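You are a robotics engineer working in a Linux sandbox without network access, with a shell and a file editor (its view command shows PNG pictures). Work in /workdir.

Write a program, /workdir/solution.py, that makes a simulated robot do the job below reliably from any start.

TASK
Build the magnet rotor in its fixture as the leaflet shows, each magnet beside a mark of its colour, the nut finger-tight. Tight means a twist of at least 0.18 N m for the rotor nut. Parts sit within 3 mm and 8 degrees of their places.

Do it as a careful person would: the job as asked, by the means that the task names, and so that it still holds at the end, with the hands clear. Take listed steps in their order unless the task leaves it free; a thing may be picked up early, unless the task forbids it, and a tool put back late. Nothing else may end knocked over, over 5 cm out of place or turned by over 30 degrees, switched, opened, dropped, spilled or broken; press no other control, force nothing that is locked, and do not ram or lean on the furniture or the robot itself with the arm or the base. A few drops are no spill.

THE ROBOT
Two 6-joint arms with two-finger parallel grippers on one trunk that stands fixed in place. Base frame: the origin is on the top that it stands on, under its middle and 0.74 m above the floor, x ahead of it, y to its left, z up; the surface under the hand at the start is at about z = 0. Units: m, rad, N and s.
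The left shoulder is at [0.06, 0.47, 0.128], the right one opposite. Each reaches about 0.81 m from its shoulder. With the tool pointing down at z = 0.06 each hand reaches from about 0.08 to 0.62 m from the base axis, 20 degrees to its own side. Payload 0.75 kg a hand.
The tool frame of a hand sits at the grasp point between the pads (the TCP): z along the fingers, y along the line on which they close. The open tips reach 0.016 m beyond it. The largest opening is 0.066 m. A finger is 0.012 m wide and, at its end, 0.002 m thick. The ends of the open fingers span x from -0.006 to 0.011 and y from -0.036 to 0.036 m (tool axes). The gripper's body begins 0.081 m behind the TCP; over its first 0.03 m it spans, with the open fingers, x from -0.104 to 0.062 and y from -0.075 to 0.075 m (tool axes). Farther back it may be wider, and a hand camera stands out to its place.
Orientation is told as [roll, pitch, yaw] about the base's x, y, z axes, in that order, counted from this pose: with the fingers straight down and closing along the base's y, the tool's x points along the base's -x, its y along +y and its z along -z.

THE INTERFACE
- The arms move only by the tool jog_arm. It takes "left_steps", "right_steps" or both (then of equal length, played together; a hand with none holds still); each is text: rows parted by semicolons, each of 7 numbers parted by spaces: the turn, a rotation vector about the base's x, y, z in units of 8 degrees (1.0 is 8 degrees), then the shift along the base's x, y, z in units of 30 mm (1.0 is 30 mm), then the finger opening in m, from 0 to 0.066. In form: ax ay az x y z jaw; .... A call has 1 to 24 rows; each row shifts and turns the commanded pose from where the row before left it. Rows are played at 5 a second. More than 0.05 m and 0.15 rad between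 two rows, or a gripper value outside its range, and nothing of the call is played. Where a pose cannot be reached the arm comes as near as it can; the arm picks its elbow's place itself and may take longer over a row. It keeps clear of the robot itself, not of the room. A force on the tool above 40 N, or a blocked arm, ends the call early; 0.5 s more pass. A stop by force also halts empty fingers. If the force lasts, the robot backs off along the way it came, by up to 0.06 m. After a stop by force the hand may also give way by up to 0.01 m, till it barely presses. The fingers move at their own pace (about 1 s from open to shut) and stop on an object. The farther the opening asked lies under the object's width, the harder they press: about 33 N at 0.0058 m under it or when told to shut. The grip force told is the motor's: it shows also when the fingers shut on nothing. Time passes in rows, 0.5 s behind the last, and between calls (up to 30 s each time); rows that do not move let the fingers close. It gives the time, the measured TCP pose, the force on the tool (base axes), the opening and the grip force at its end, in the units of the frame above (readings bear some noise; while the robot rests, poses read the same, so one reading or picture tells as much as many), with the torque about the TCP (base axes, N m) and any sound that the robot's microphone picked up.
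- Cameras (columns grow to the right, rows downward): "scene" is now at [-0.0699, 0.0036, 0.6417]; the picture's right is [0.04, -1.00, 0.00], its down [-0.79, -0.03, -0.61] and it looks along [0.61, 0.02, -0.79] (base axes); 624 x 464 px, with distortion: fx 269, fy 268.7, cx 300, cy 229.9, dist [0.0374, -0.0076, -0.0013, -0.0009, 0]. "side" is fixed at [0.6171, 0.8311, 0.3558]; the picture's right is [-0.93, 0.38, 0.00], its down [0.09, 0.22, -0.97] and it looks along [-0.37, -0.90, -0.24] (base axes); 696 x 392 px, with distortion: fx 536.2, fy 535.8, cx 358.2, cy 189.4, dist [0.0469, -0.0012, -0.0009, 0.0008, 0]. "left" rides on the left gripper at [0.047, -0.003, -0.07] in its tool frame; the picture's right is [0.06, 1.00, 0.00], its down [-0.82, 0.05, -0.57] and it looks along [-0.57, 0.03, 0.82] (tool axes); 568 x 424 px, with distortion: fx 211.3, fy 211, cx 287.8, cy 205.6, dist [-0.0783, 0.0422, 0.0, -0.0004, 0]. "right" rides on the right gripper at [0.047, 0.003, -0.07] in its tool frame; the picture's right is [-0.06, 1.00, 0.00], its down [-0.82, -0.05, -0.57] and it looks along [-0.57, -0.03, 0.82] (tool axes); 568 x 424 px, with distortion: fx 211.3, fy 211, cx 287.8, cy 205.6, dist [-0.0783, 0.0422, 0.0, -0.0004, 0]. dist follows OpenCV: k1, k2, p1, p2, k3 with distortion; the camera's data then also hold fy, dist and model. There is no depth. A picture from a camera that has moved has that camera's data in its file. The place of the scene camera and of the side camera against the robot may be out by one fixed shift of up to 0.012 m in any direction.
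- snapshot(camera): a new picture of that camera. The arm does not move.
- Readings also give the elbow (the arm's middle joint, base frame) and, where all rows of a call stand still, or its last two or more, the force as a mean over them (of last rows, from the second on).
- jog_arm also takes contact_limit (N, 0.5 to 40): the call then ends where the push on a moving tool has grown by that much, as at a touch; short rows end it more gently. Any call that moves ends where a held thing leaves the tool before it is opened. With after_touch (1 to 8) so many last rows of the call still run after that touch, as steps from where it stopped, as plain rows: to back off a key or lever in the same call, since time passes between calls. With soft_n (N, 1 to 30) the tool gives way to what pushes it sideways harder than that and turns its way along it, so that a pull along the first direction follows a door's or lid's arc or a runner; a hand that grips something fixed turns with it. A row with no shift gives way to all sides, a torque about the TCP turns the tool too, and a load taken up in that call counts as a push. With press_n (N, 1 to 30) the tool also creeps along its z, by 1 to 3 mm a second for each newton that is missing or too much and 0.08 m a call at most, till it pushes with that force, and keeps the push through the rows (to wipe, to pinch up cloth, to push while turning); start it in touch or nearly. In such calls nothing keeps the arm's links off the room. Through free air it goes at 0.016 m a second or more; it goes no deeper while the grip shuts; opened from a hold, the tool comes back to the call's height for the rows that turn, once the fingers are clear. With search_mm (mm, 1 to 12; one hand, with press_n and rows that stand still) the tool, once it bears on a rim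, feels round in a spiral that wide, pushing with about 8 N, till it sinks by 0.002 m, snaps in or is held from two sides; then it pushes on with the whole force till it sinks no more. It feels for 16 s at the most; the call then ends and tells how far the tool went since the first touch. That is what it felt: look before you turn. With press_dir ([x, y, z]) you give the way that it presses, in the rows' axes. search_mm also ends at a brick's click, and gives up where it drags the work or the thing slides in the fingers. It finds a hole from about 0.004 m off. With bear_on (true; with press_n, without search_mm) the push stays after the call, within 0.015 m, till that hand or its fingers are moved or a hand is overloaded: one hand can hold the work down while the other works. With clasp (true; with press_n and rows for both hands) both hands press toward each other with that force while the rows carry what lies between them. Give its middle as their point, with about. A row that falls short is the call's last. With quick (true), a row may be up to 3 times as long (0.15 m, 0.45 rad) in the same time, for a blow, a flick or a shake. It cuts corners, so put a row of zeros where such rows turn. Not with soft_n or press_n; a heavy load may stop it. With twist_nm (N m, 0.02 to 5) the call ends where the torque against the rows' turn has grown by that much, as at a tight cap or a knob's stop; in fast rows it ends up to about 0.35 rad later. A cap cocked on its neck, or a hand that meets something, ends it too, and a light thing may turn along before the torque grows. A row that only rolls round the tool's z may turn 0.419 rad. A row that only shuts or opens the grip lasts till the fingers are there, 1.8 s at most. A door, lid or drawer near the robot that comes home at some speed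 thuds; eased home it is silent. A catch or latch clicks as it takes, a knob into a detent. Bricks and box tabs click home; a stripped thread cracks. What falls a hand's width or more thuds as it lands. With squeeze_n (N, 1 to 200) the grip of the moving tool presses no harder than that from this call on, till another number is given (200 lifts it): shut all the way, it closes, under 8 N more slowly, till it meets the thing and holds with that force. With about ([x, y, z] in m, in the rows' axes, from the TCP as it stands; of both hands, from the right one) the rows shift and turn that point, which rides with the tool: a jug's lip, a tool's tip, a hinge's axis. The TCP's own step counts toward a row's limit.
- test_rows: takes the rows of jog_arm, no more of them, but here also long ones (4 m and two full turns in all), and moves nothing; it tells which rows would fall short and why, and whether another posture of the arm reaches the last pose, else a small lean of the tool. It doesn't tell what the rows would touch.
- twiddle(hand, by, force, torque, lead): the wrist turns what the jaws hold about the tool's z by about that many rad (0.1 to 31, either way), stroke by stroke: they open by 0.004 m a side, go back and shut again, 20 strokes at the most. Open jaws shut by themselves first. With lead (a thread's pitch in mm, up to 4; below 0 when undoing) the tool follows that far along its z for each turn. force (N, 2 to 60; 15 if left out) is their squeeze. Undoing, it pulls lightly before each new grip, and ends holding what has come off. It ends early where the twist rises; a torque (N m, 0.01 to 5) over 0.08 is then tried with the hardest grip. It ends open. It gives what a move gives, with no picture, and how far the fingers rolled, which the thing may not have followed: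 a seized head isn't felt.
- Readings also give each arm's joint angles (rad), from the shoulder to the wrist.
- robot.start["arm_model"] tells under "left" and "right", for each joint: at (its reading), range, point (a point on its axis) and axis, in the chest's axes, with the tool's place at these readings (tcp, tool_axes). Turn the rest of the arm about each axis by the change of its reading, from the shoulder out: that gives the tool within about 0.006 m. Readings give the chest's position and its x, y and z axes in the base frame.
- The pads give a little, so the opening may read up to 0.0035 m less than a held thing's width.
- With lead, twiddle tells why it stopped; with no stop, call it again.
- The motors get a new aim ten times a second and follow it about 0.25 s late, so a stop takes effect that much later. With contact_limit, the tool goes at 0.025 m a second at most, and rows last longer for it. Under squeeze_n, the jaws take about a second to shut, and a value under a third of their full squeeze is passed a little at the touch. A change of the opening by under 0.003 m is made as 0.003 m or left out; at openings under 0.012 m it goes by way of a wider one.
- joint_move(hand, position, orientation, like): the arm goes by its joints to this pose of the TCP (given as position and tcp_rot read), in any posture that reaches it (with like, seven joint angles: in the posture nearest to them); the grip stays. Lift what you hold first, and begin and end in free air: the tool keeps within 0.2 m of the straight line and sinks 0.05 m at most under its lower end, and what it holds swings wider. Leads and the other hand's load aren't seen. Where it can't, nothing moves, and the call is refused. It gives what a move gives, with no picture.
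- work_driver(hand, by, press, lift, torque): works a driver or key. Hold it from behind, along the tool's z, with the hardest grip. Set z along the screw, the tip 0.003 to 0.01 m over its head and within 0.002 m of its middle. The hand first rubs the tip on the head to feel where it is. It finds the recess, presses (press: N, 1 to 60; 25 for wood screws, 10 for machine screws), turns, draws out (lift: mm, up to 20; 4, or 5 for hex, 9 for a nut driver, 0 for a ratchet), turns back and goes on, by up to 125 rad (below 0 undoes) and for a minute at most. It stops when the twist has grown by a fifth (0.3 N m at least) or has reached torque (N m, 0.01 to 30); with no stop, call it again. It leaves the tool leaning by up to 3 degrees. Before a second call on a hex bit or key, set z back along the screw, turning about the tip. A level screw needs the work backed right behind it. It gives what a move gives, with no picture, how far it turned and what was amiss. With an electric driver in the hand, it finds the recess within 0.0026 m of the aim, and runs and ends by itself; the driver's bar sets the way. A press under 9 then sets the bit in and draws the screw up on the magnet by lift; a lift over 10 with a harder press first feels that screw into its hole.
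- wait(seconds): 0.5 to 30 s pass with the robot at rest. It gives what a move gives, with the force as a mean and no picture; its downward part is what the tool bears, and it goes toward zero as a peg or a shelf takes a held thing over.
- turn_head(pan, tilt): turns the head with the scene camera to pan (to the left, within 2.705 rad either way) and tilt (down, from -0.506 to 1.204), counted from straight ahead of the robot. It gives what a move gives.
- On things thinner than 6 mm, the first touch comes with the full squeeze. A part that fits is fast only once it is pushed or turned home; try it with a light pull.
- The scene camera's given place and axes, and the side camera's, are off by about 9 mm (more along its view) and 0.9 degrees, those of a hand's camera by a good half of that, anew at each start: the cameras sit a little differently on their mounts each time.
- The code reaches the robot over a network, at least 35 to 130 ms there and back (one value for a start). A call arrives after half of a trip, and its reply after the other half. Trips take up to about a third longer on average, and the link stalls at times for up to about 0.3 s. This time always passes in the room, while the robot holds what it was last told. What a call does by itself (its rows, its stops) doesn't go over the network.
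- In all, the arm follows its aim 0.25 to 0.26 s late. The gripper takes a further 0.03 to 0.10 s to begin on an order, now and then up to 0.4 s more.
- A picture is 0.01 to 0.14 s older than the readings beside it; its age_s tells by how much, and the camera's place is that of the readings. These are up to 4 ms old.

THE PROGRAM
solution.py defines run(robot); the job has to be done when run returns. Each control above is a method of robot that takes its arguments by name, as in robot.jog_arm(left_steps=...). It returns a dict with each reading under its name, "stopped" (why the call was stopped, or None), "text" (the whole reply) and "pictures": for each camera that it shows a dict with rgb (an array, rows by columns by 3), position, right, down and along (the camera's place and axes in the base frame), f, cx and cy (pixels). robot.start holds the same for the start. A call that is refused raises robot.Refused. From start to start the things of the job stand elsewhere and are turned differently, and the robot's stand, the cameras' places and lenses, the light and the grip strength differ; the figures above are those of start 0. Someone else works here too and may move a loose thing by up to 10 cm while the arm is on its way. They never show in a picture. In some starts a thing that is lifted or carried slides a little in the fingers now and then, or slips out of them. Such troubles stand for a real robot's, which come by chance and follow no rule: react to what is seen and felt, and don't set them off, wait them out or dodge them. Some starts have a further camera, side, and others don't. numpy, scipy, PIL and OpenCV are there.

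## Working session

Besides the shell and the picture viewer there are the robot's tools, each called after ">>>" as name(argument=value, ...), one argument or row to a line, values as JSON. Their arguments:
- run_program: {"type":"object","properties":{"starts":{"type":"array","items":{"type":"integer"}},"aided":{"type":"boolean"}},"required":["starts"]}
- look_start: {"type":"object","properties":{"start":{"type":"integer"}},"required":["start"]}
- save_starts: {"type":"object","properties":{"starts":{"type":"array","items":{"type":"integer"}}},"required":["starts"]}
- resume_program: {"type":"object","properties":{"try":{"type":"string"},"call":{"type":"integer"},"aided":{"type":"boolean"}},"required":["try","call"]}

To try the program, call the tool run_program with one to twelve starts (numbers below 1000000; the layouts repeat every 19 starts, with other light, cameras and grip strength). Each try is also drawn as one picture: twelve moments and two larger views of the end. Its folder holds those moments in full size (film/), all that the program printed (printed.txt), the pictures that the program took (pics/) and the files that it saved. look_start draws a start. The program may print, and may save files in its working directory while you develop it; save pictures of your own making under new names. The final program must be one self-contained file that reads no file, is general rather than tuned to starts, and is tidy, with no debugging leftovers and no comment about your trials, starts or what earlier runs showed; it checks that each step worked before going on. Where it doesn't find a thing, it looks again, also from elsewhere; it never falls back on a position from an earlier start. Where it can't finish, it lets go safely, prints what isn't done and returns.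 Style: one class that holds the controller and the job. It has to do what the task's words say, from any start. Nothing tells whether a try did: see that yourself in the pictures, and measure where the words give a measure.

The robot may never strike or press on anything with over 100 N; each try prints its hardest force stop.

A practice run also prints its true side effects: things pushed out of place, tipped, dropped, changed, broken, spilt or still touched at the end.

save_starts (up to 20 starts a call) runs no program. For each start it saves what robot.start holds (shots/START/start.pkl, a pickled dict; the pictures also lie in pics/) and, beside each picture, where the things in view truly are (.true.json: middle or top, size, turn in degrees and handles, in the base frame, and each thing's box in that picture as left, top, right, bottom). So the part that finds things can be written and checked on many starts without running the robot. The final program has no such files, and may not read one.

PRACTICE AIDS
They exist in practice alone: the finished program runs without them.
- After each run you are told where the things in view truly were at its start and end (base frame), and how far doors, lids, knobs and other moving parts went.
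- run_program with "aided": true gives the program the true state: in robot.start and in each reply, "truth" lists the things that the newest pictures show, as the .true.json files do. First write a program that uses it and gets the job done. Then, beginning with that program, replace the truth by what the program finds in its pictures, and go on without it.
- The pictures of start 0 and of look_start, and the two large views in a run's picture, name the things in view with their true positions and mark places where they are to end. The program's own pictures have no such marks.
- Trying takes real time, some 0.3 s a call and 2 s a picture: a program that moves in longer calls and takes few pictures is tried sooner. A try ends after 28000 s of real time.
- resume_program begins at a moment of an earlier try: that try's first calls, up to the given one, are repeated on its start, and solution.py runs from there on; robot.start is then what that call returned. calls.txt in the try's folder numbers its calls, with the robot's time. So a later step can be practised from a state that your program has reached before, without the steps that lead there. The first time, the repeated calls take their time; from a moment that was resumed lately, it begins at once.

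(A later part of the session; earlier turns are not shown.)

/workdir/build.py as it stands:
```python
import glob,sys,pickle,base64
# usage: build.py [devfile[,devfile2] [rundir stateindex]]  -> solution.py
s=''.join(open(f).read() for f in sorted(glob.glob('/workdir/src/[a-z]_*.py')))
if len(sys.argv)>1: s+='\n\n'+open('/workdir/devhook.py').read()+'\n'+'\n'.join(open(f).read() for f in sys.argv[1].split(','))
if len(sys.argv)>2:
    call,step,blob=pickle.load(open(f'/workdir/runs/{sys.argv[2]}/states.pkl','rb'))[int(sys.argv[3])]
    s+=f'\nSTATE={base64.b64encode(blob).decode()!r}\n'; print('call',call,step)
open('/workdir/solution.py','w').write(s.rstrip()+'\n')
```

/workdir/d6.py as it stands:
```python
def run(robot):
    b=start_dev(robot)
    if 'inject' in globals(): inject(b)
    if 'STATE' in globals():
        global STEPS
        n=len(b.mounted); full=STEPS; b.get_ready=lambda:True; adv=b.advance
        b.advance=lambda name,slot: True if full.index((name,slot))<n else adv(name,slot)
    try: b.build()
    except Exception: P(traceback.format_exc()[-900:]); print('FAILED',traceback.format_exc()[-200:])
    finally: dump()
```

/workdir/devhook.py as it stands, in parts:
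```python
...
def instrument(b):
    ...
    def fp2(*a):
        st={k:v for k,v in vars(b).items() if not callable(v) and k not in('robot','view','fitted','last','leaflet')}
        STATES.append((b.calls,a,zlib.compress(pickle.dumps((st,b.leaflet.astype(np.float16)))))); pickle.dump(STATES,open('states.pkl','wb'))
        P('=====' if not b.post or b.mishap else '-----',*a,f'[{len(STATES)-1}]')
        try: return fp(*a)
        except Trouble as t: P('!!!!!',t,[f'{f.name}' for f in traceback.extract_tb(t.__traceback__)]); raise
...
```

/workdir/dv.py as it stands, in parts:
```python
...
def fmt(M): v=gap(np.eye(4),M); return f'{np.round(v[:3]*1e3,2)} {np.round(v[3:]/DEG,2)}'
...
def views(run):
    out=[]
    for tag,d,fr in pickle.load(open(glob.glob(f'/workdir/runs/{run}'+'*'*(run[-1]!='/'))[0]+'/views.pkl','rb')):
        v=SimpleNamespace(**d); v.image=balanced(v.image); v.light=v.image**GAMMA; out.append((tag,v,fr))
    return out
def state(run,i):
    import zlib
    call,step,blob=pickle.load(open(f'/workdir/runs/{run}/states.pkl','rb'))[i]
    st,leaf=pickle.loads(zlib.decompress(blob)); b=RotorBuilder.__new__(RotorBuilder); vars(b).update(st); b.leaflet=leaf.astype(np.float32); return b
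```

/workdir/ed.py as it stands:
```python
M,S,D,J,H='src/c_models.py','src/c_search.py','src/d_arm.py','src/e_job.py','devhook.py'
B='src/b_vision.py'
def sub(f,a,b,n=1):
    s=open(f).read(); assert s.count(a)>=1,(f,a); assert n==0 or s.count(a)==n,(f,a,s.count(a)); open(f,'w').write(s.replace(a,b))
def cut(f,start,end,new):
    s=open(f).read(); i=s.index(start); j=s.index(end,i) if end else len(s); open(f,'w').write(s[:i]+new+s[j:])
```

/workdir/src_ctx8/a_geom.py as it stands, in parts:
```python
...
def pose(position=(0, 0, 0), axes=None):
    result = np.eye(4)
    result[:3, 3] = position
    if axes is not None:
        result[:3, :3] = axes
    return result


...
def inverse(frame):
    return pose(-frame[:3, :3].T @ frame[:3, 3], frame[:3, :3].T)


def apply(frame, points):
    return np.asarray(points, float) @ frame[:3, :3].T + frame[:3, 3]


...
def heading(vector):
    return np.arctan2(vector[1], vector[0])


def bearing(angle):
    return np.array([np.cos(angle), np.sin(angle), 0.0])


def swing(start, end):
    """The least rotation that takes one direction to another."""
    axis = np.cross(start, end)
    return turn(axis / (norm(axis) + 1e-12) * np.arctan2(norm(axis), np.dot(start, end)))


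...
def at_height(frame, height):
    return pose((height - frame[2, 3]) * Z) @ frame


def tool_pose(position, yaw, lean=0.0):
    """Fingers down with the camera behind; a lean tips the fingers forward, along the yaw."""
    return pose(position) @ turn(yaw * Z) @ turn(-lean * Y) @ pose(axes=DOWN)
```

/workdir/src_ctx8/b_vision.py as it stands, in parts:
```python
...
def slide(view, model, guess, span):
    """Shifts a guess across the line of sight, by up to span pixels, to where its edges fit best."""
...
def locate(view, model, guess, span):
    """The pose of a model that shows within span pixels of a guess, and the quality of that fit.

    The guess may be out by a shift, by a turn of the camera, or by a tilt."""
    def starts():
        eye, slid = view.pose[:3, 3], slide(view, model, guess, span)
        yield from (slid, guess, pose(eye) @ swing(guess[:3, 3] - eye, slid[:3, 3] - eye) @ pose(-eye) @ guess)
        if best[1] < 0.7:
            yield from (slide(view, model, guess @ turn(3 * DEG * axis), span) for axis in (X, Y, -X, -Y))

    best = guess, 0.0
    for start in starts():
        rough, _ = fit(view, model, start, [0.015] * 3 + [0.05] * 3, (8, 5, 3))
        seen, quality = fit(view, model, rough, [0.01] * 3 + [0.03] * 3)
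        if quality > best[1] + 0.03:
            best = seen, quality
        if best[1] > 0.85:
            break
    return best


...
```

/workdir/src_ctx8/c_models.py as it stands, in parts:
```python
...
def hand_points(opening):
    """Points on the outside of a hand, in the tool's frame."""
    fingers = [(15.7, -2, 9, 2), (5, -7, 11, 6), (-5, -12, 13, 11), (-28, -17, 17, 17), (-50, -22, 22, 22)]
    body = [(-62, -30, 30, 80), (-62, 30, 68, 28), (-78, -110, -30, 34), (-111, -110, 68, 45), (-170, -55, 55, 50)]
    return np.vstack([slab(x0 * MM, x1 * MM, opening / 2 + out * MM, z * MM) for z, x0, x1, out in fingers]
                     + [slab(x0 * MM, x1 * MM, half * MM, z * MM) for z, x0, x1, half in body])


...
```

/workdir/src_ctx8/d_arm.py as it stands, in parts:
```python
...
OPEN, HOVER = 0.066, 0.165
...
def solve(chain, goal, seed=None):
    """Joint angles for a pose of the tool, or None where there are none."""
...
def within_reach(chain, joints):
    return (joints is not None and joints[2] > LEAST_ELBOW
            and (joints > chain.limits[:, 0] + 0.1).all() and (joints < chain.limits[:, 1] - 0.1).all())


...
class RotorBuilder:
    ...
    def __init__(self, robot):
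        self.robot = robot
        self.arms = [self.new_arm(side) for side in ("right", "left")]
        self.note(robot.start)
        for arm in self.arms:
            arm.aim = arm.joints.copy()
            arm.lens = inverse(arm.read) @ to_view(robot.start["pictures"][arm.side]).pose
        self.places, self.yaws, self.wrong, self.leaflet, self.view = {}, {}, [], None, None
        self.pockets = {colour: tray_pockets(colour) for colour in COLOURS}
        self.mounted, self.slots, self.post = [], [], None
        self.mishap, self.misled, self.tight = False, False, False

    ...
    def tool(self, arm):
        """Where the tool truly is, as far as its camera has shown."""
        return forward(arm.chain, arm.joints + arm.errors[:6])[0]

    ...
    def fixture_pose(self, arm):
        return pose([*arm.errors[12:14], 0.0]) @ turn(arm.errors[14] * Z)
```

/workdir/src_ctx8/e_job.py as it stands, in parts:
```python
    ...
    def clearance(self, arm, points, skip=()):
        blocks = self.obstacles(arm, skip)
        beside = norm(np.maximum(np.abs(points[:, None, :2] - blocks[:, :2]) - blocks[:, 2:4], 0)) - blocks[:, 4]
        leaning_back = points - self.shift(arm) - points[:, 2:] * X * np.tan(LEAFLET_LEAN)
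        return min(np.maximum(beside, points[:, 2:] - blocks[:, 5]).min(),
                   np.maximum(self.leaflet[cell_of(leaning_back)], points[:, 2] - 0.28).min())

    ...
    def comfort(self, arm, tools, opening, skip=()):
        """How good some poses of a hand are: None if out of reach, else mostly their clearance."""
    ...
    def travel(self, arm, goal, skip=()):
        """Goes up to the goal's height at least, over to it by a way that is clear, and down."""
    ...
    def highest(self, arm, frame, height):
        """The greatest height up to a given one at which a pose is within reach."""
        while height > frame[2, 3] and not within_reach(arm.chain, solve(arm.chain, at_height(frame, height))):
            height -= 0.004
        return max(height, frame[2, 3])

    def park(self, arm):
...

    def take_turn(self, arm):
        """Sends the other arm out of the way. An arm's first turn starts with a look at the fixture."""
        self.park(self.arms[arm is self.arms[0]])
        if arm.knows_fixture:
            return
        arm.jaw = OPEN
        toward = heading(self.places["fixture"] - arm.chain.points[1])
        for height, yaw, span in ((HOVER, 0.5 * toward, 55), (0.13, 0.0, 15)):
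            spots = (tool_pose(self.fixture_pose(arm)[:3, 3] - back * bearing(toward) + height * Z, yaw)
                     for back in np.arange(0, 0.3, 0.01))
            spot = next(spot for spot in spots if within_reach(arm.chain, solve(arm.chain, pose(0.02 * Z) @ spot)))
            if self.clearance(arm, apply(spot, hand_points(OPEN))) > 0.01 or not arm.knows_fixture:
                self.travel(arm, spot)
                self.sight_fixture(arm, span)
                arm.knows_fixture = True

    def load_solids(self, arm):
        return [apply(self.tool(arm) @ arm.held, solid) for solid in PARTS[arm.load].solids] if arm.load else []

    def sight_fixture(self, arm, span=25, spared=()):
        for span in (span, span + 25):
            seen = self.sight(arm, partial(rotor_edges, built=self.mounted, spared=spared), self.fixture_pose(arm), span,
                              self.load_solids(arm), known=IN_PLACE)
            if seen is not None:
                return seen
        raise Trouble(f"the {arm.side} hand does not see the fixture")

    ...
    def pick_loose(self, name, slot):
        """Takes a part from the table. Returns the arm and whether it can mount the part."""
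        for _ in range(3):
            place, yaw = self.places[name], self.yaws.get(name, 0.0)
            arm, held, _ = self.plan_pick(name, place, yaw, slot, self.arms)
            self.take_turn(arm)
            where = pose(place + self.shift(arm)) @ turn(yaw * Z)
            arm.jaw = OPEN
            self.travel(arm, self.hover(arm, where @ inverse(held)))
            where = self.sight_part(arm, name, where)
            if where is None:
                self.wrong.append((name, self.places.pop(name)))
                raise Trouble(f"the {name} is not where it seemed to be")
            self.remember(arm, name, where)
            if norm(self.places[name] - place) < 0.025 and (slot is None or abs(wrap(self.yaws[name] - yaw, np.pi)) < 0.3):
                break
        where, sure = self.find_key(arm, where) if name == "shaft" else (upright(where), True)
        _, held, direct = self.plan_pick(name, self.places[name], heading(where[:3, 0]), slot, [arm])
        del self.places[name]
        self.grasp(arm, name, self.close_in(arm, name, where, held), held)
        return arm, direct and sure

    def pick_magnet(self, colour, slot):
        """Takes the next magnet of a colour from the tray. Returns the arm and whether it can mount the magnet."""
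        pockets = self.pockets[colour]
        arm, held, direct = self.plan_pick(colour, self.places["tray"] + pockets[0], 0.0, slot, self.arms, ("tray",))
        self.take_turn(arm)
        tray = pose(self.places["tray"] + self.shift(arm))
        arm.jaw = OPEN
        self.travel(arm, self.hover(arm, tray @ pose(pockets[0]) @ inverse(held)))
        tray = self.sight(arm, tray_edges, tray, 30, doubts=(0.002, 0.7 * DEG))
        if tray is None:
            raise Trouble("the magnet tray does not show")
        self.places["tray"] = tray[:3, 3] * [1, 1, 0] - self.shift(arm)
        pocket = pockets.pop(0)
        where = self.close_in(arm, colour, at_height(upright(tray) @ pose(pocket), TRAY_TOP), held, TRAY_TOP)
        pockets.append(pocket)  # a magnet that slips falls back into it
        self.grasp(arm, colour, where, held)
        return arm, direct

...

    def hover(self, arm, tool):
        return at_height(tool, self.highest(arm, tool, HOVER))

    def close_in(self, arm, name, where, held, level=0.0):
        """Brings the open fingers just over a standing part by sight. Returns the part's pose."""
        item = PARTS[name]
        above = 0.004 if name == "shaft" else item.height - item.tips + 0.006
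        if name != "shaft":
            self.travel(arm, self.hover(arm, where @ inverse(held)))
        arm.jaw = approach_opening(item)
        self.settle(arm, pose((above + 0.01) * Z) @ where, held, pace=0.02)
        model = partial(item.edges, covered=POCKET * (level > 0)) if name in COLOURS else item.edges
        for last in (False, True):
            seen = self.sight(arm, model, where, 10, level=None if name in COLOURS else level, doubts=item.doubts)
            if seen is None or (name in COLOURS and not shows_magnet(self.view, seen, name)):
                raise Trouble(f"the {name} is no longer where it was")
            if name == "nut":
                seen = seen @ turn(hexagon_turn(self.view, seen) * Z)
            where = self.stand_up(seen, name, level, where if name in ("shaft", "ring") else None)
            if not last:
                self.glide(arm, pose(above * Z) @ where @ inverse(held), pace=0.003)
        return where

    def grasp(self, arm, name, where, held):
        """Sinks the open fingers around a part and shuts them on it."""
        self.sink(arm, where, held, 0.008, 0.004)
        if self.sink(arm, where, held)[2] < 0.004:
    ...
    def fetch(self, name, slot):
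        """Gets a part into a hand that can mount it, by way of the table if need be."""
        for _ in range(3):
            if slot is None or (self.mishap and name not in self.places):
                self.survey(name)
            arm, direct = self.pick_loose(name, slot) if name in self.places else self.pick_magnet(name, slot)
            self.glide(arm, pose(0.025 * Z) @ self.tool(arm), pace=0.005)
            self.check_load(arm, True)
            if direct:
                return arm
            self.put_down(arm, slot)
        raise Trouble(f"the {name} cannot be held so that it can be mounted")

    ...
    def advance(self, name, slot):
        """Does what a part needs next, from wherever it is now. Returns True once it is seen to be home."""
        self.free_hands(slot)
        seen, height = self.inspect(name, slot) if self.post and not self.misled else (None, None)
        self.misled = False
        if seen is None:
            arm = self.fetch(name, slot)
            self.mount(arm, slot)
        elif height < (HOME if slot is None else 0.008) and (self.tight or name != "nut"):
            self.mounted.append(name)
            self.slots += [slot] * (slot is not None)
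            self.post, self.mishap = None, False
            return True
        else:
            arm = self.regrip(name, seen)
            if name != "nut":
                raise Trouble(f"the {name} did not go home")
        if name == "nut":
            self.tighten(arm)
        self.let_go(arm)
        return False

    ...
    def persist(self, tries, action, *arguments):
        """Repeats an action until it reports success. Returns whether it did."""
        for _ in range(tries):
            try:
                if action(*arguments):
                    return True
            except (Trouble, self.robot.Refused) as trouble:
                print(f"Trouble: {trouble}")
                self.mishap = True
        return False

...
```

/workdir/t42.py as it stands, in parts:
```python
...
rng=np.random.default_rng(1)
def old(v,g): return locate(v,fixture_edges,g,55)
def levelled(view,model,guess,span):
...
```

```bash
cd /workdir && cat > e1.py <<'E'
from ed import *
sub(B,'''    The guess may be out by a shift, by a turn of the camera, or by a tilt."""
    def starts():
        eye, slid = view.pose[:3, 3], slide(view, model, guess, span)
        yield from (slid, guess, pose(eye) @ swing(guess[:3, 3] - eye, slid[:3, 3] - eye) @ pose(-eye) @ guess)
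''','''    The guess may be out by a shift across the view or along the table, by a turn of the camera, or by a tilt."""
    def starts():
        eye, slid = view.pose[:3, 3], slide(view, model, guess, span)
        ray = slid[:3, 3] - eye
        yield from (slid, guess, pose(eye) @ swing(guess[:3, 3] - eye, ray) @ pose(-eye) @ guess)
        yield slide(view, model, pose(ray * (guess[2, 3] - slid[2, 3]) / ray[2]) @ slid, 15)
''')
cut(J,'    def take_turn(self, arm):','    def load_solids','''    def hover(self, arm, tool):
        return at_height(tool, self.highest(arm, tool, HOVER))

    def vantage(self, arm, tool):
        """Where to look from at what lies under a pose of the tool. After each mishap it is a little elsewhere."""
        spot = self.hover(arm, pose(0.025 * bearing(2.4 * self.mishaps)) @ tool)
        usable = self.mishaps and (self.comfort(arm, [spot], OPEN) or [0])[0] > 0.008
        return spot if usable else self.hover(arm, tool)

    def take_turn(self, arm):
        """Sends the other arm out of the way. An arm's first turn starts with a far and a near look at the fixture."""
        self.park(self.arms[arm is self.arms[0]])
        if arm.knows_fixture:
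            return
        arm.jaw = OPEN
        toward = heading(self.places["fixture"] - arm.chain.points[1])
        for height, yaw, least, span in ((HOVER, 0.5 * toward, 0.015, 70), (0.13, 0.0, 0.0, 15)):
            spots = (tool_pose(self.fixture_pose(arm)[:3, 3] - back * bearing(toward) + height * Z, yaw)
                     for back in np.arange(least, 0.3, 0.01))
            spot = next(spot for spot in spots if within_reach(arm.chain, solve(arm.chain, pose(0.02 * Z) @ spot)))
            if not arm.knows_fixture or self.clearance(arm, apply(spot, hand_points(OPEN))) > 0.01:
                self.travel(arm, spot if arm.knows_fixture else self.vantage(arm, spot))
                self.sight_fixture(arm, span)
                arm.knows_fixture = True

''')
sub(J,'''    def hover(self, arm, tool):
        return at_height(tool, self.highest(arm, tool, HOVER))

    def close_in''','''    def close_in''')
sub(J,'''            self.travel(arm, self.hover(arm, where @ inverse(held)))
            where = self.sight_part''','''            self.travel(arm, self.vantage(arm, where @ inverse(held)))
            where = self.sight_part''')
sub(J,'self.travel(arm, self.hover(arm, tray @ pose(pockets[0]) @ inverse(held)))','self.travel(arm, self.vantage(arm, tray @ pose(pockets[0]) @ inverse(held)))')
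sub(J,'(self.mishap and name','(self.mishaps and name')
sub(J,'self.post, self.mishap = None, False','self.post, self.mishaps = None, 0')
sub(J,'self.mishap = True','self.mishaps += 1')
sub(D,'self.mishap, self.misled, self.tight = False, False, False','self.mishaps, self.misled, self.tight = 0, False, False')
sub(H,'or b.mishap else','or b.mishaps else')
sub(H,"vars(b).update(st); b.leaflet","st.setdefault('mishaps',int(st.get('mishap',0))); vars(b).update(st); b.leaflet")
E
python e1.py && sed -i 's/return locate(v,fixture_edges,g,55)/return locate(v,fixture_edges,g,70)/' t42.py && python t42.py old && python - <<'E'
from dv import *
V=views('039_start54')
for i in (0,1,16):
    tag,v,fr=V[i]
    seen,q=locate(v,fixture_edges,pose([.292,-.098,0]),70); print(q,fmt(seen))
E
grep -n "mishap" src/*.py
```

```text
54: [ 252.34 -109.85    5.3 ] [-0.91  3.08 -1.56] 0.9933333333333333
old 0.9642857142857143 0.5173129541533333 [0.21 0.22 0.26 0.31 0.42]
0.9933333333333333 [ 252.34 -109.85    5.29] [-0.91  3.08 -1.56]
0.98 [ 252.4  -109.72    5.27] [-0.72  3.05 -1.54]
0.9868421052631579 [ 252.35 -109.69    5.13] [-0.81  3.04 -1.6 ]
src/d_arm.py:73:        self.mishaps, self.misled, self.tight = 0, False, False
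src/e_job.py:162:        """Where to look from at what lies under a pose of the tool. After each mishap it is a little elsewhere."""
src/e_job.py:163:        spot = self.hover(arm, pose(0.025 * bearing(2.4 * self.mishaps)) @ tool)
src/e_job.py:164:        usable = self.mishaps and (self.comfort(arm, [spot], OPEN) or [0])[0] > 0.008
src/e_job.py:602:            if slot is None or (self.mishaps and name not in self.places):
src/e_job.py:636:            self.post, self.mishaps = None, 0
src/e_job.py:668:                self.mishaps += 1
```

```bash
cd /workdir && cat t38.py; echo ------; cat t36.py; ls shots | wc -l; du -sh shots runs; df -h . | tail -1
```

```text
import sys; sys.argv=['','x']
exec(open('t36.py').read().split("stats={}")[0])
o=[]
for s in range(38):
    R=truth(s); v=to_view(pickle.load(open(f'shots/{s}/start.pkl','rb'))['pictures']['scene'])
    leaf=leaflet_distance(v); F=peaks(likeness(v,'fixture')*(leaf>0),1,.3)[0][0]; T=peaks(likeness(v,'tray')*(leaf>0),1,.1)[0]
    o.append(f'{s}:{np.round((F-R["fixture"])[:2]*1e3).astype(int)}{np.round((T[0]-F-R["tray"]+R["fixture"])[:2]*1e3).astype(int)}')
print(' '.join(o))
------
from dv import *
import dv,json,sys
NM={'collared shaft':'shaft','rotor core':'core','balance ring':'ring','rotor nut':'nut'}
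def truth(s):
    T={}
    for f in glob.glob(f'shots/{s}/pics/*.true.json'):
        for t in json.load(open(f))['things']: T.setdefault(t['name'],{})[tuple(t['centre'])]=t
    R={NM[n]:np.array(list(T[n])[0])*[1,1,0] for n in NM if n in T}
    B=np.array(list(T['blue magnet'])).mean(0)*[1,1,0]; R['fixture']=B+[.009,.21,0]; R['tray']=B-[.026,0,0]; R['stand']=R['fixture']+[-.005,.17,0]; return R
if sys.argv[1]=='raw': dv.balanced=lambda rgb: np.asarray(rgb,np.float32)
stats={}
for s in range(38):
    R=truth(s); v=to_view(pickle.load(open(f'shots/{s}/start.pkl','rb'))['pictures']['scene'])
    leaf=leaflet_distance(v); F=peaks(likeness(v,'fixture')*(leaf>0),1,.3)[0][0]; off=F-R['fixture']
    free=(leaf>0)&(norm(CELLS)>.05); f2=free&(np.abs(CELLS-F)[...,:2]>[.04,.05]).any(-1)&(np.abs(CELLS-R['tray']-off)[...,:2]>[.045,.065]).any(-1)
    for n in R:
        S=likeness(v,n)*(free if n in('fixture','tray') else f2); near=norm(CELLS-R[n]-off)<.03
        others=np.any([norm(CELLS-R[k]-off)<.04 for k in R],0)
        stats.setdefault(n,[]).append((S[near].max(),S[~others].max(),s))
for n,l in stats.items():
    l=np.array(l); print(n,'true',np.sort(l[:,0])[[0,1,2,3,4,len(l)//2]].round(2),l[np.argsort(l[:,0])[:4],2].astype(int),'false',np.sort(l[:,1])[[-1,-2,-3,len(l)//2]].round(2))
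38
169M	shots
9.7G	runs
/dev/vda        252G   12G   70G  15% /
```

>>> save_starts(
  starts=[200,201,202,203,204,205,206,207,208,209,210,211,212,213,214,215,216,217,218,219],
)

```text
shots/200: start.pkl, pics/000_scene.true.json, pics/000_right.true.json, pics/000_left.true.json, pics/000_side.true.json
shots/201: start.pkl, pics/000_scene.true.json, pics/000_right.true.json, pics/000_left.true.json, pics/000_side.true.json
shots/202: start.pkl, pics/000_scene.true.json, pics/000_right.true.json, pics/000_left.true.json, pics/000_side.true.json
shots/203: start.pkl, pics/000_scene.true.json, pics/000_right.true.json, pics/000_left.true.json, pics/000_side.true.json
shots/204: start.pkl, pics/000_scene.true.json, pics/000_right.true.json, pics/000_left.true.json, pics/000_side.true.json
shots/205: start.pkl, pics/000_scene.true.json, pics/000_right.true.json, pics/000_left.true.json, pics/000_side.true.json
shots/206: start.pkl, pics/000_scene.true.json, pics/000_right.true.json, pics/000_left.true.json, pics/000_side.true.json
shots/207: start.pkl, pics/000_scene.true.json, pics/000_right.true.json, pics/000_left.true.json, pics/000_side.true.json
shots/208: start.pkl, pics/000_scene.true.json, pics/000_right.true.json, pics/000_left.true.json, pics/000_side.true.json
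shots/209: start.pkl, pics/000_scene.true.json, pics/000_right.true.json, pics/000_left.true.json, pics/000_side.true.json
shots/210: start.pkl, pics/000_scene.true.json, pics/000_right.true.json, pics/000_left.true.json, pics/000_side.true.json
shots/211: start.pkl, pics/000_scene.true.json, pics/000_right.true.json, pics/000_left.true.json, pics/000_side.true.json
shots/212: start.pkl, pics/000_scene.true.json, pics/000_right.true.json, pics/000_left.true.json, pics/000_side.true.json
shots/213: start.pkl, pics/000_scene.true.json, pics/000_right.true.json, pics/000_left.true.json, pics/000_side.true.json
shots/214: start.pkl, pics/000_scene.true.json, pics/000_right.true.json, pics/000_left.true.json, pics/000_side.true.json
shots/215: start.pkl, pics/000_scene.true.json, pics/000_right.true.json, pics/000_left.true.json, pics/000_side.true.json
shots/216: start.pkl, pics/000_scene.true.json, pics/000_right.true.json, pics/000_left.true.json, pics/000_side.true.json
shots/217: start.pkl, pics/000_scene.true.json, pics/000_right.true.json, pics/000_left.true.json, pics/000_side.true.json
shots/218: start.pkl, pics/000_scene.true.json, pics/000_right.true.json, pics/000_left.true.json, pics/000_side.true.json
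shots/219: start.pkl, pics/000_scene.true.json, pics/000_right.true.json, pics/000_left.true.json, pics/000_side.true.json
```

>>> save_starts(
  starts=[220,221,222,223,224,225,226,227,228,229,230,231,232,233,234,235,236,237,238,239],
)

```text
shots/220: start.pkl, pics/000_scene.true.json, pics/000_right.true.json, pics/000_left.true.json, pics/000_side.true.json
shots/221: start.pkl, pics/000_scene.true.json, pics/000_right.true.json, pics/000_left.true.json, pics/000_side.true.json
shots/222: start.pkl, pics/000_scene.true.json, pics/000_right.true.json, pics/000_left.true.json, pics/000_side.true.json
shots/223: start.pkl, pics/000_scene.true.json, pics/000_right.true.json, pics/000_left.true.json, pics/000_side.true.json
shots/224: start.pkl, pics/000_scene.true.json, pics/000_right.true.json, pics/000_left.true.json, pics/000_side.true.json
shots/225: start.pkl, pics/000_scene.true.json, pics/000_right.true.json, pics/000_left.true.json, pics/000_side.true.json
shots/226: start.pkl, pics/000_scene.true.json, pics/000_right.true.json, pics/000_left.true.json, pics/000_side.true.json
shots/227: start.pkl, pics/000_scene.true.json, pics/000_right.true.json, pics/000_left.true.json, pics/000_side.true.json
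shots/228: start.pkl, pics/000_scene.true.json, pics/000_right.true.json, pics/000_left.true.json, pics/000_side.true.json
shots/229: start.pkl, pics/000_scene.true.json, pics/000_right.true.json, pics/000_left.true.json, pics/000_side.true.json
shots/230: start.pkl, pics/000_scene.true.json, pics/000_right.true.json, pics/000_left.true.json, pics/000_side.true.json
shots/231: start.pkl, pics/000_scene.true.json, pics/000_right.true.json, pics/000_left.true.json, pics/000_side.true.json
shots/232: start.pkl, pics/000_scene.true.json, pics/000_right.true.json, pics/000_left.true.json, pics/000_side.true.json
shots/233: start.pkl, pics/000_scene.true.json, pics/000_right.true.json, pics/000_left.true.json, pics/000_side.true.json
shots/234: start.pkl, pics/000_scene.true.json, pics/000_right.true.json, pics/000_left.true.json, pics/000_side.true.json
shots/235: start.pkl, pics/000_scene.true.json, pics/000_right.true.json, pics/000_left.true.json, pics/000_side.true.json
shots/236: start.pkl, pics/000_scene.true.json, pics/000_right.true.json, pics/000_left.true.json, pics/000_side.true.json
shots/237: start.pkl, pics/000_scene.true.json, pics/000_right.true.json, pics/000_left.true.json, pics/000_side.true.json
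shots/238: start.pkl, pics/000_scene.true.json, pics/000_right.true.json, pics/000_left.true.json, pics/000_side.true.json
shots/239: start.pkl, pics/000_scene.true.json, pics/000_right.true.json, pics/000_left.true.json, pics/000_side.true.json
```

>>> save_starts(
  starts=[240,241,242,243,244,245,246,247,248,249,250,251,252,253,254,255,256,257,258,259],
)

```text
shots/240: start.pkl, pics/000_scene.true.json, pics/000_right.true.json, pics/000_left.true.json, pics/000_side.true.json
shots/241: start.pkl, pics/000_scene.true.json, pics/000_right.true.json, pics/000_left.true.json, pics/000_side.true.json
shots/242: start.pkl, pics/000_scene.true.json, pics/000_right.true.json, pics/000_left.true.json, pics/000_side.true.json
shots/243: start.pkl, pics/000_scene.true.json, pics/000_right.true.json, pics/000_left.true.json, pics/000_side.true.json
shots/244: start.pkl, pics/000_scene.true.json, pics/000_right.true.json, pics/000_left.true.json, pics/000_side.true.json
shots/245: start.pkl, pics/000_scene.true.json, pics/000_right.true.json, pics/000_left.true.json, pics/000_side.true.json
shots/246: start.pkl, pics/000_scene.true.json, pics/000_right.true.json, pics/000_left.true.json, pics/000_side.true.json
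shots/247: start.pkl, pics/000_scene.true.json, pics/000_right.true.json, pics/000_left.true.json, pics/000_side.true.json
shots/248: start.pkl, pics/000_scene.true.json, pics/000_right.true.json, pics/000_left.true.json, pics/000_side.true.json
shots/249: start.pkl, pics/000_scene.true.json, pics/000_right.true.json, pics/000_left.true.json, pics/000_side.true.json
shots/250: start.pkl, pics/000_scene.true.json, pics/000_right.true.json, pics/000_left.true.json, pics/000_side.true.json
shots/251: start.pkl, pics/000_scene.true.json, pics/000_right.true.json, pics/000_left.true.json, pics/000_side.true.json
shots/252: start.pkl, pics/000_scene.true.json, pics/000_right.true.json, pics/000_left.true.json, pics/000_side.true.json
shots/253: start.pkl, pics/000_scene.true.json, pics/000_right.true.json, pics/000_left.true.json, pics/000_side.true.json
shots/254: start.pkl, pics/000_scene.true.json, pics/000_right.true.json, pics/000_left.true.json, pics/000_side.true.json
shots/255: start.pkl, pics/000_scene.true.json, pics/000_right.true.json, pics/000_left.true.json, pics/000_side.true.json
shots/256: start.pkl, pics/000_scene.true.json, pics/000_right.true.json, pics/000_left.true.json, pics/000_side.true.json
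shots/257: start.pkl, pics/000_scene.true.json, pics/000_right.true.json, pics/000_left.true.json, pics/000_side.true.json
shots/258: start.pkl, pics/000_scene.true.json, pics/000_right.true.json, pics/000_left.true.json, pics/000_side.true.json
shots/259: start.pkl, pics/000_scene.true.json, pics/000_right.true.json, pics/000_left.true.json, pics/000_side.true.json
```

```bash
cd /workdir && sed -i 's/for s in range(38):/for s in range(200,260):/' t36.py t38.py && python t36.py bal; python t38.py
```

```text
shaft true [0.55 0.57 0.58 0.61 0.63 0.78] [229 248 210 234] false [0.67 0.67 0.65 0.34]
core true [0.56 0.62 0.73 0.78 0.78 0.96] [236 247 225 217] false [0.63 0.58 0.57 0.44]
ring true [0.45 0.66 0.71 0.74 0.76 0.97] [223 229 204 230] false [0.59 0.59 0.58 0.29]
nut true [0.71 0.84 0.88 0.89 0.89 1.06] [244 253 225 206] false [0.71 0.7  0.67 0.4 ]
fixture true [0.94 0.98 0.99 1.01 1.02 1.22] [230 222 224 258] false [0.4  0.4  0.39 0.27]
tray true [0.6  0.63 0.65 0.67 0.67 0.97] [250 205 231 236] false [1.04 1.03 0.98 0.68]
stand true [1.08 1.11 1.16 1.19 1.2  1.33] [210 229 248 223] false [1.14 0.95 0.93 0.72]
200:[10 -4][-5  4] 201:[ 12 -14][-7  4] 202:[ 6 12][-3  0] 203:[ 8 -6][-1  2] 204:[-10  -2][ 3 -2] 205:[4 2][-5  2] 206:[0 2][-5  4] 207:[ 4 12][-1  2] 208:[10 -6][-7  6] 209:[-12 -14][-1  4] 210:[-4  0][-3  0] 211:[12 -8][-3 -4] 212:[ 8 22][-1 -4] 213:[ 6 16][-1  0] 214:[-8 -6][-1  0] 215:[ 2 -2][1 6] 216:[ 4 -2][-3  2] 217:[20  6][-3 -4] 218:[ 2 -2][-1  0] 219:[-6  4][-1  2] 220:[-2 -4][-3  4] 221:[-6  0][-5  0] 222:[  0 -14][-1  6] 223:[10  4][-5 -6] 224:[6 2][-1 -4] 225:[8 4][ 1 -4] 226:[-6 -2][-5 -2] 227:[4 0][-1  0] 228:[ 14 -12][-5  2] 229:[12  8][-5 -6] 230:[ 8 -4][-3  4] 231:[-4  0][-3 -2] 232:[-18   4][1 0] 233:[-18   8][-5  6] 234:[20  2][-11  -6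] 235:[14  4][-1 -2] 236:[16 16][-7 -4] 237:[12 -6][-1 -4] 238:[ 10 -22][ -3 -10] 239:[ 2 -8][-5  2] 240:[-12 -18][-3  0] 241:[-6 12][-9  4] 242:[ -8 -10][-3 -2] 243:[4 0][-3  0] 244:[ 4 -6][-1  0] 245:[ 2 -8][-3  0] 246:[ -8 -14][-5 -2] 247:[-10  -8][-3 -6] 248:[-2 14][1 0] 249:[14 -6][-3 -2] 250:[20  0][-1 -2] 251:[ 0 -6][-7  0] 252:[12  4][-1 -8] 253:[ 4 -4][-5  0] 254:[-6 -2][-3  0] 255:[-8  4][-3  0] 256:[ 10 -10][ 1 -4] 257:[16  0][ -1 -10] 258:[2 2][-5 -4] 259:[14 10][ -5 -12]
```

```bash
cd /workdir && python build.py d6.py
```

```text
(no output)
```

>>> run_program(
  starts=[54,57,58,59,60,61,62,63,64,65,66,67],
  aided=true,
)

```text
start 54: the program ran to its end; ended at 1121 s after 844 calls; force stops 0; side effects: none; picture: runs/043_start54/film.png
truly, at the start (base frame, m): collared shaft middle [0.17, 0.04, 0.06], turned 102.0 degrees; rotor core middle [0.364, 0.017, 0.02], turned -31.0 degrees; red magnet middle [0.199, -0.266, 0.026], turned -90.0 degrees; blue magnet middle [0.251, -0.266, 0.026], turned -90.0 degrees; red magnet middle [0.199, -0.31, 0.026], turned -90.0 degrees; blue magnet middle [0.251, -0.31, 0.026], turned -90.0 degrees; red magnet middle [0.199, -0.354, 0.026], turned -90.0 degrees; blue magnet middle [0.251, -0.354, 0.026], turned -90.0 degrees; balance ring middle [0.318, 0.17, 0.005], turned -35.0 degrees; rotor nut middle [0.265, -0.227, 0.006], turned -27.0 degrees
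truly, at the end (base frame, m): collared shaft middle [0.26, -0.1, 0.07], turned -91.0 degrees; rotor core middle [0.26, -0.1, 0.078], turned -91.0 degrees; red magnet middle [0.271, -0.083, 0.078], turned 60.0 degrees; blue magnet middle [0.281, -0.101, 0.078], turned -1.0 degrees; red magnet middle [0.239, -0.1, 0.078], turned 0.0 degrees; blue magnet middle [0.25, -0.082, 0.078], turned -61.0 degrees; red magnet middle [0.271, -0.119, 0.078], turned -61.0 degrees; blue magnet middle [0.25, -0.119, 0.078], turned 60.0 degrees; balance ring middle [0.26, -0.1, 0.103], turned -54.0 degrees; rotor nut middle [0.26, -0.1, 0.113], turned 93.0 degrees
Trouble: the right arm was stopped: stopped in row 7 (right hand): the held thing left the tool; the commanded pose is now the measured one
The rotor is built and its nut is tight.

start 57: the program ran to its end; ended at 1360 s after 969 calls; force stops 0; side effects: none; picture: runs/043_start57/film.png
truly, at the start (base frame, m): collared shaft middle [0.295, -0.2, 0.06], turned -121.0 degrees; rotor core middle [0.263, 0.075, 0.02], turned -37.0 degrees; red magnet middle [0.149, -0.266, 0.026], turned -90.0 degrees; blue magnet middle [0.201, -0.266, 0.026], turned -90.0 degrees; red magnet middle [0.149, -0.31, 0.026], turned -90.0 degrees; blue magnet middle [0.201, -0.31, 0.026], turned -90.0 degrees; red magnet middle [0.149, -0.354, 0.026], turned -90.0 degrees; blue magnet middle [0.201, -0.354, 0.026], turned -90.0 degrees; balance ring middle [0.292, 0.218, 0.005], turned 112.0 degrees; rotor nut middle [0.202, -0.195, 0.006], turned -6.0 degrees; leaflet middle [0.533, -0.206, 0.133], turned -105.0 degrees
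truly, at the end (base frame, m): collared shaft middle [0.21, -0.1, 0.07], turned -90.0 degrees; rotor core middle [0.21, -0.1, 0.078], turned -90.0 degrees; red magnet middle [0.221, -0.082, 0.078], turned 60.0 degrees; blue magnet middle [0.231, -0.1, 0.078], turned 0.0 degrees; red magnet middle [0.189, -0.1, 0.078], turned 0.0 degrees; blue magnet middle [0.199, -0.082, 0.078], turned -60.0 degrees; red magnet middle [0.221, -0.118, 0.078], turned -60.0 degrees; blue magnet middle [0.2, -0.118, 0.078], turned 60.0 degrees; balance ring middle [0.21, -0.1, 0.103], turned 110.0 degrees; rotor nut middle [0.21, -0.1, 0.113], turned 97.0 degrees; leaflet middle [0.533, -0.206, 0.133], turned -105.0 degrees
Trouble: the core is no longer where it was
Trouble: the right arm was stopped: it came too near the robot's body
Trouble: the red is no longer where it was
Trouble: the red is no longer where it was
Trouble: the red is not in sight
Trouble: the red is no longer where it was
Trouble: the red is no longer where it was
The rotor is built and its nut is tight.

start 58: the simulator could not run this start; take another

start 59: the program ran to its end; ended at 1078 s after 820 calls; force stops 0; side effects: none; picture: runs/043_start59/film.png
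truly, at the start (base frame, m): collared shaft middle [0.227, 0.152, 0.06], turned 60.0 degrees; rotor core middle [0.244, 0.243, 0.02], turned -19.0 degrees; red magnet middle [0.049, -0.166, 0.026], turned -90.0 degrees; blue magnet middle [0.101, -0.166, 0.026], turned -90.0 degrees; red magnet middle [0.049, -0.21, 0.026], turned -90.0 degrees; blue magnet middle [0.101, -0.21, 0.026], turned -90.0 degrees; red magnet middle [0.049, -0.254, 0.026], turned -90.0 degrees; blue magnet middle [0.101, -0.254, 0.026], turned -90.0 degrees; balance ring middle [0.252, -0.007, 0.005], turned -12.0 degrees; rotor nut middle [0.227, -0.234, 0.006], turned -161.0 degrees
truly, at the end (base frame, m): collared shaft middle [0.11, 0.0, 0.07], turned -90.0 degrees; rotor core middle [0.11, 0.0, 0.078], turned -90.0 degrees; red magnet middle [0.12, 0.018, 0.078], turned 60.0 degrees; blue magnet middle [0.131, -0.001, 0.078], turned 0.0 degrees; red magnet middle [0.089, 0.0, 0.078], turned -180.0 degrees; blue magnet middle [0.099, 0.018, 0.078], turned -60.0 degrees; red magnet middle [0.12, -0.019, 0.078], turned 120.0 degrees; blue magnet middle [0.099, -0.018, 0.078], turned -120.0 degrees; balance ring middle [0.11, 0.0, 0.103], turned -11.0 degrees; rotor nut middle [0.11, 0.0, 0.113], turned 179.0 degrees; leaflet middle [0.44, -0.059, 0.133], turned -82.0 degrees
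The rotor is built and its nut is tight.

start 60: the program ran to its end; ended at 484 s after 376 calls; force stops 0; side effects: none; picture: runs/043_start60/film.png
truly, at the start (base frame, m): collared shaft middle [0.278, 0.015, 0.06], turned -176.0 degrees; rotor core middle [0.345, 0.145, 0.02], turned -2.0 degrees; red magnet middle [0.149, -0.066, 0.026], turned -90.0 degrees; blue magnet middle [0.201, -0.066, 0.026], turned -90.0 degrees; red magnet middle [0.149, -0.11, 0.026], turned -90.0 degrees; blue magnet middle [0.201, -0.11, 0.026], turned -90.0 degrees; red magnet middle [0.149, -0.154, 0.026], turned -90.0 degrees; blue magnet middle [0.201, -0.154, 0.026], turned -90.0 degrees; balance ring middle [0.324, 0.336, 0.005], turned 130.0 degrees; rotor nut middle [0.345, -0.031, 0.006], turned -144.0 degrees; leaflet middle [0.535, 0.113, 0.133], turned -95.0 degrees
truly, at the end (base frame, m): collared shaft middle [0.087, 0.017, 0.023], turned 81.0 degrees; rotor core middle [0.345, 0.145, 0.02], turned -2.0 degrees; red magnet middle [0.149, -0.066, 0.026], turned -90.0 degrees; blue magnet middle [0.201, -0.066, 0.026], turned -90.0 degrees; red magnet middle [0.149, -0.11, 0.026], turned -90.0 degrees; blue magnet middle [0.201, -0.11, 0.026], turned -90.0 degrees; red magnet middle [0.149, -0.154, 0.026], turned -90.0 degrees; blue magnet middle [0.201, -0.154, 0.026], turned -90.0 degrees; balance ring middle [0.324, 0.336, 0.005], turned 130.0 degrees; rotor nut middle [0.345, -0.031, 0.006], turned -144.0 degrees
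Trouble: the shaft does not go in
Trouble: the shaft is not where it seemed to be
Trouble: the shaft is not where it seemed to be
Trouble: the shaft is not where it seemed to be
Trouble: the shaft is not where it seemed to be
Trouble: the shaft is not where it seemed to be
Trouble: the shaft is not where it seemed to be
Trouble: the shaft is not in sight
Trouble: the shaft is not in sight
Trouble: the shaft is not in sight
Trouble: the shaft is not in sight
Trouble: the shaft is not in sight
Not done: fitting the shaft, core, red magnet, red magnet, red magnet, blue magnet, blue magnet, blue magnet, ring, nut.

start 61: the simulator could not run this start; take another

start 62: the program ran to its end; ended at 989 s after 700 calls; force stops 0; side effects: none; picture: runs/043_start62/film.png
truly, at the start (base frame, m): collared shaft middle [0.149, -0.102, 0.06], turned -114.0 degrees; rotor core middle [0.052, 0.253, 0.02], turned -87.0 degrees; red magnet middle [0.149, -0.216, 0.026], turned -90.0 degrees; blue magnet middle [0.201, -0.216, 0.026], turned -90.0 degrees; red magnet middle [0.149, -0.26, 0.026], turned -90.0 degrees; blue magnet middle [0.201, -0.26, 0.026], turned -90.0 degrees; red magnet middle [0.149, -0.304, 0.026], turned -90.0 degrees; blue magnet middle [0.201, -0.304, 0.026], turned -90.0 degrees; balance ring middle [0.178, 0.284, 0.005], turned 105.0 degrees; rotor nut middle [0.3, -0.098, 0.006], turned 67.0 degrees; leaflet middle [0.482, -0.087, 0.133], turned -74.0 degrees
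truly, at the end (base frame, m): collared shaft middle [0.21, -0.05, 0.07], turned -90.0 degrees; rotor core middle [0.21, -0.05, 0.078], turned -90.0 degrees; red magnet middle [0.221, -0.033, 0.078], turned 60.0 degrees; red magnet middle [0.189, -0.051, 0.078], turned 0.0 degrees; blue magnet middle [0.199, -0.032, 0.078], turned -60.0 degrees; red magnet middle [0.221, -0.069, 0.078], turned -60.0 degrees; blue magnet middle [0.199, -0.069, 0.078], turned 60.0 degrees; balance ring middle [0.21, -0.05, 0.103], turned -113.0 degrees; rotor nut middle [0.21, -0.05, 0.113], turned 177.0 degrees; leaflet middle [0.482, -0.087, 0.133], turned -74.0 degrees
The rotor is built and its nut is tight.

start 63: the program ran to its end; ended at 1213 s after 881 calls; force stops 0; side effects: none; picture: runs/043_start63/film.png
truly, at the start (base frame, m): collared shaft middle [0.404, 0.146, 0.06], turned 32.0 degrees; rotor core middle [0.417, -0.032, 0.02], turned -18.0 degrees; red magnet middle [0.249, -0.166, 0.026], turned -90.0 degrees; blue magnet middle [0.301, -0.166, 0.026], turned -90.0 degrees; red magnet middle [0.249, -0.21, 0.026], turned -90.0 degrees; blue magnet middle [0.301, -0.21, 0.026], turned -90.0 degrees; red magnet middle [0.249, -0.254, 0.026], turned -90.0 degrees; blue magnet middle [0.301, -0.254, 0.026], turned -90.0 degrees; balance ring middle [0.359, 0.395, 0.005], turned 118.0 degrees; rotor nut middle [0.48, -0.234, 0.006], turned -174.0 degrees; leaflet middle [0.621, 0.08, 0.133], turned -92.0 degrees
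truly, at the end (base frame, m): collared shaft middle [0.31, 0.0, 0.07], turned -91.0 degrees; rotor core middle [0.31, 0.0, 0.078], turned -92.0 degrees; red magnet middle [0.321, 0.018, 0.078], turned -122.0 degrees; blue magnet middle [0.331, 0.0, 0.078], turned 178.0 degrees; red magnet middle [0.289, 0.001, 0.078], turned -2.0 degrees; blue magnet middle [0.3, 0.018, 0.078], turned 118.0 degrees; red magnet middle [0.32, -0.018, 0.078], turned 118.0 degrees; blue magnet middle [0.299, -0.018, 0.078], turned 59.0 degrees; balance ring middle [0.31, 0.0, 0.103], turned -131.0 degrees; rotor nut middle [0.31, 0.0, 0.113], turned 158.0 degrees
Trouble: the core is no longer where it was
The rotor is built and its nut is tight.

start 64: the program ran to its end; ended at 1106 s after 809 calls; force stops 0; side effects: none; picture: runs/043_start64/film.png
truly, at the start (base frame, m): collared shaft middle [0.25, 0.407, 0.06], turned 19.0 degrees; rotor core middle [0.36, 0.188, 0.02], turned -138.0 degrees; red magnet middle [0.149, -0.116, 0.026], turned -90.0 degrees; blue magnet middle [0.201, -0.116, 0.026], turned -90.0 degrees; red magnet middle [0.149, -0.16, 0.026], turned -90.0 degrees; blue magnet middle [0.201, -0.16, 0.026], turned -90.0 degrees; red magnet middle [0.149, -0.204, 0.026], turned -90.0 degrees; blue magnet middle [0.201, -0.204, 0.026], turned -90.0 degrees; balance ring middle [0.336, -0.066, 0.005], turned 119.0 degrees; rotor nut middle [0.266, -0.225, 0.006], turned 118.0 degrees; leaflet middle [0.565, 0.099, 0.133], turned -92.0 degrees
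truly, at the end (base frame, m): collared shaft middle [0.21, 0.05, 0.07], turned -90.0 degrees; rotor core middle [0.21, 0.05, 0.078], turned -91.0 degrees; red magnet middle [0.221, 0.068, 0.078], turned -121.0 degrees; blue magnet middle [0.231, 0.05, 0.078], turned 179.0 degrees; red magnet middle [0.189, 0.05, 0.078], turned 179.0 degrees; blue magnet middle [0.2, 0.069, 0.078], turned 119.0 degrees; red magnet middle [0.22, 0.032, 0.078], turned 119.0 degrees; blue magnet middle [0.199, 0.032, 0.078], turned -120.0 degrees; balance ring middle [0.21, 0.05, 0.103], turned 24.0 degrees; rotor nut middle [0.21, 0.05, 0.113], turned 149.0 degrees
Trouble: the ring is no longer where it was
The rotor is built and its nut is tight.

start 65: the program ran to its end; ended at 1483 s after 1059 calls; force stops 0; side effects: none; picture: runs/043_start65/film.png
truly, at the start (base frame, m): collared shaft middle [0.439, 0.186, 0.06], turned 159.0 degrees; rotor core middle [0.516, 0.294, 0.02], turned -58.0 degrees; red magnet middle [0.299, -0.116, 0.026], turned -90.0 degrees; blue magnet middle [0.351, -0.116, 0.026], turned -90.0 degrees; red magnet middle [0.299, -0.16, 0.026], turned -90.0 degrees; blue magnet middle [0.351, -0.16, 0.026], turned -90.0 degrees; red magnet middle [0.299, -0.204, 0.026], turned -90.0 degrees; blue magnet middle [0.351, -0.204, 0.026], turned -90.0 degrees; balance ring middle [0.141, 0.152, 0.005], turned 32.0 degrees; rotor nut middle [0.416, -0.176, 0.006], turned -136.0 degrees; leaflet middle [0.657, -0.004, 0.133], turned -76.0 degrees
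truly, at the end (base frame, m): collared shaft middle [0.36, 0.05, 0.07], turned -91.0 degrees; rotor core middle [0.36, 0.05, 0.078], turned -90.0 degrees; red magnet middle [0.371, 0.068, 0.078], turned -120.0 degrees; blue magnet middle [0.381, 0.05, 0.078], turned 180.0 degrees; red magnet middle [0.339, 0.05, 0.078], turned 180.0 degrees; blue magnet middle [0.35, 0.068, 0.078], turned -59.0 degrees; red magnet middle [0.37, 0.032, 0.078], turned -60.0 degrees; blue magnet middle [0.349, 0.032, 0.078], turned -120.0 degrees; balance ring middle [0.36, 0.05, 0.103], turned 59.0 degrees; rotor nut middle [0.36, 0.05, 0.113], turned -160.0 degrees
Trouble: the right arm was stopped: stopped in row 6 (right hand): the held thing left the tool; the commanded pose is now the measured one
Trouble: the red is no longer where it was
Trouble: the red is no longer where it was
The rotor is built and its nut is tight.

start 66: the program did not end by itself; ended at 955 s after 800 calls; force stops 0; side effects: none; picture: runs/043_start66/film.png
truly, at the start (base frame, m): collared shaft middle [0.143, -0.018, 0.06], turned 71.0 degrees; rotor core middle [0.353, 0.277, 0.02], turned 13.0 degrees; red magnet middle [0.249, -0.166, 0.026], turned -90.0 degrees; blue magnet middle [0.301, -0.166, 0.026], turned -90.0 degrees; red magnet middle [0.249, -0.21, 0.026], turned -90.0 degrees; blue magnet middle [0.301, -0.21, 0.026], turned -90.0 degrees; red magnet middle [0.249, -0.254, 0.026], turned -90.0 degrees; blue magnet middle [0.301, -0.254, 0.026], turned -90.0 degrees; balance ring middle [0.255, 0.277, 0.005], turned -28.0 degrees; rotor nut middle [0.302, -0.081, 0.006], turned -151.0 degrees; leaflet middle [0.565, 0.035, 0.133], turned -85.0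 degrees
truly, at the end (base frame, m): collared shaft middle [0.31, 0.0, 0.07], turned -89.0 degrees; rotor core middle [0.31, 0.0, 0.078], turned -88.0 degrees; red magnet middle [0.32, 0.019, 0.078], turned -118.0 degrees; blue magnet middle [0.331, 0.001, 0.078], turned 1.0 degrees; red magnet middle [0.289, -0.001, 0.078], turned 2.0 degrees; blue magnet middle [0.3, 0.018, 0.078], turned 121.0 degrees; red magnet middle [0.321, -0.018, 0.078], turned -58.0 degrees; blue magnet middle [0.3, -0.018, 0.078], turned 61.0 degrees; balance ring middle [0.31, 0.0, 0.103], turned 93.0 degrees; rotor nut middle [0.31, 0.0, 0.122], turned -120.0 degrees; leaflet middle [0.565, 0.035, 0.133], turned -85.0 degrees
Trouble: the right arm was stopped: stopped in row 5 (right hand): the held thing left the tool; the commanded pose is now the measured one
Trouble: the red is no longer where it was
Trouble: the red is no longer where it was

start 67: the program ran to its end; ended at 916 s after 667 calls; force stops 0; side effects: none; picture: runs/043_start67/film.png
truly, at the start (base frame, m): collared shaft middle [0.186, -0.147, 0.06], turned 101.0 degrees; rotor core middle [0.101, -0.136, 0.02], turned -180.0 degrees; red magnet middle [0.149, -0.216, 0.026], turned -90.0 degrees; blue magnet middle [0.201, -0.216, 0.026], turned -90.0 degrees; red magnet middle [0.149, -0.26, 0.026], turned -90.0 degrees; blue magnet middle [0.201, -0.26, 0.026], turned -90.0 degrees; red magnet middle [0.149, -0.304, 0.026], turned -90.0 degrees; blue magnet middle [0.201, -0.304, 0.026], turned -90.0 degrees; balance ring middle [0.197, 0.239, 0.005], turned 26.0 degrees; rotor nut middle [0.275, -0.173, 0.006], turned 105.0 degrees; leaflet middle [0.47, -0.142, 0.133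], turned -81.0 degrees
truly, at the end (base frame, m): collared shaft middle [0.21, -0.05, 0.07], turned -91.0 degrees; rotor core middle [0.21, -0.05, 0.078], turned -91.0 degrees; red magnet middle [0.221, -0.032, 0.078], turned 59.0 degrees; blue magnet middle [0.231, -0.05, 0.078], turned -1.0 degrees; red magnet middle [0.189, -0.05, 0.078], turned -1.0 degrees; blue magnet middle [0.2, -0.032, 0.078], turned -61.0 degrees; red magnet middle [0.221, -0.069, 0.078], turned -61.0 degrees; blue magnet middle [0.2, -0.069, 0.078], turned 60.0 degrees; balance ring middle [0.21, -0.05, 0.103], turned 151.0 degrees; rotor nut middle [0.21, -0.05, 0.112], turned 92.0 degrees; leaflet middle [0.47, -0.142, 0.133], turned -81.0 degrees
The rotor is built and its nut is tight.
```

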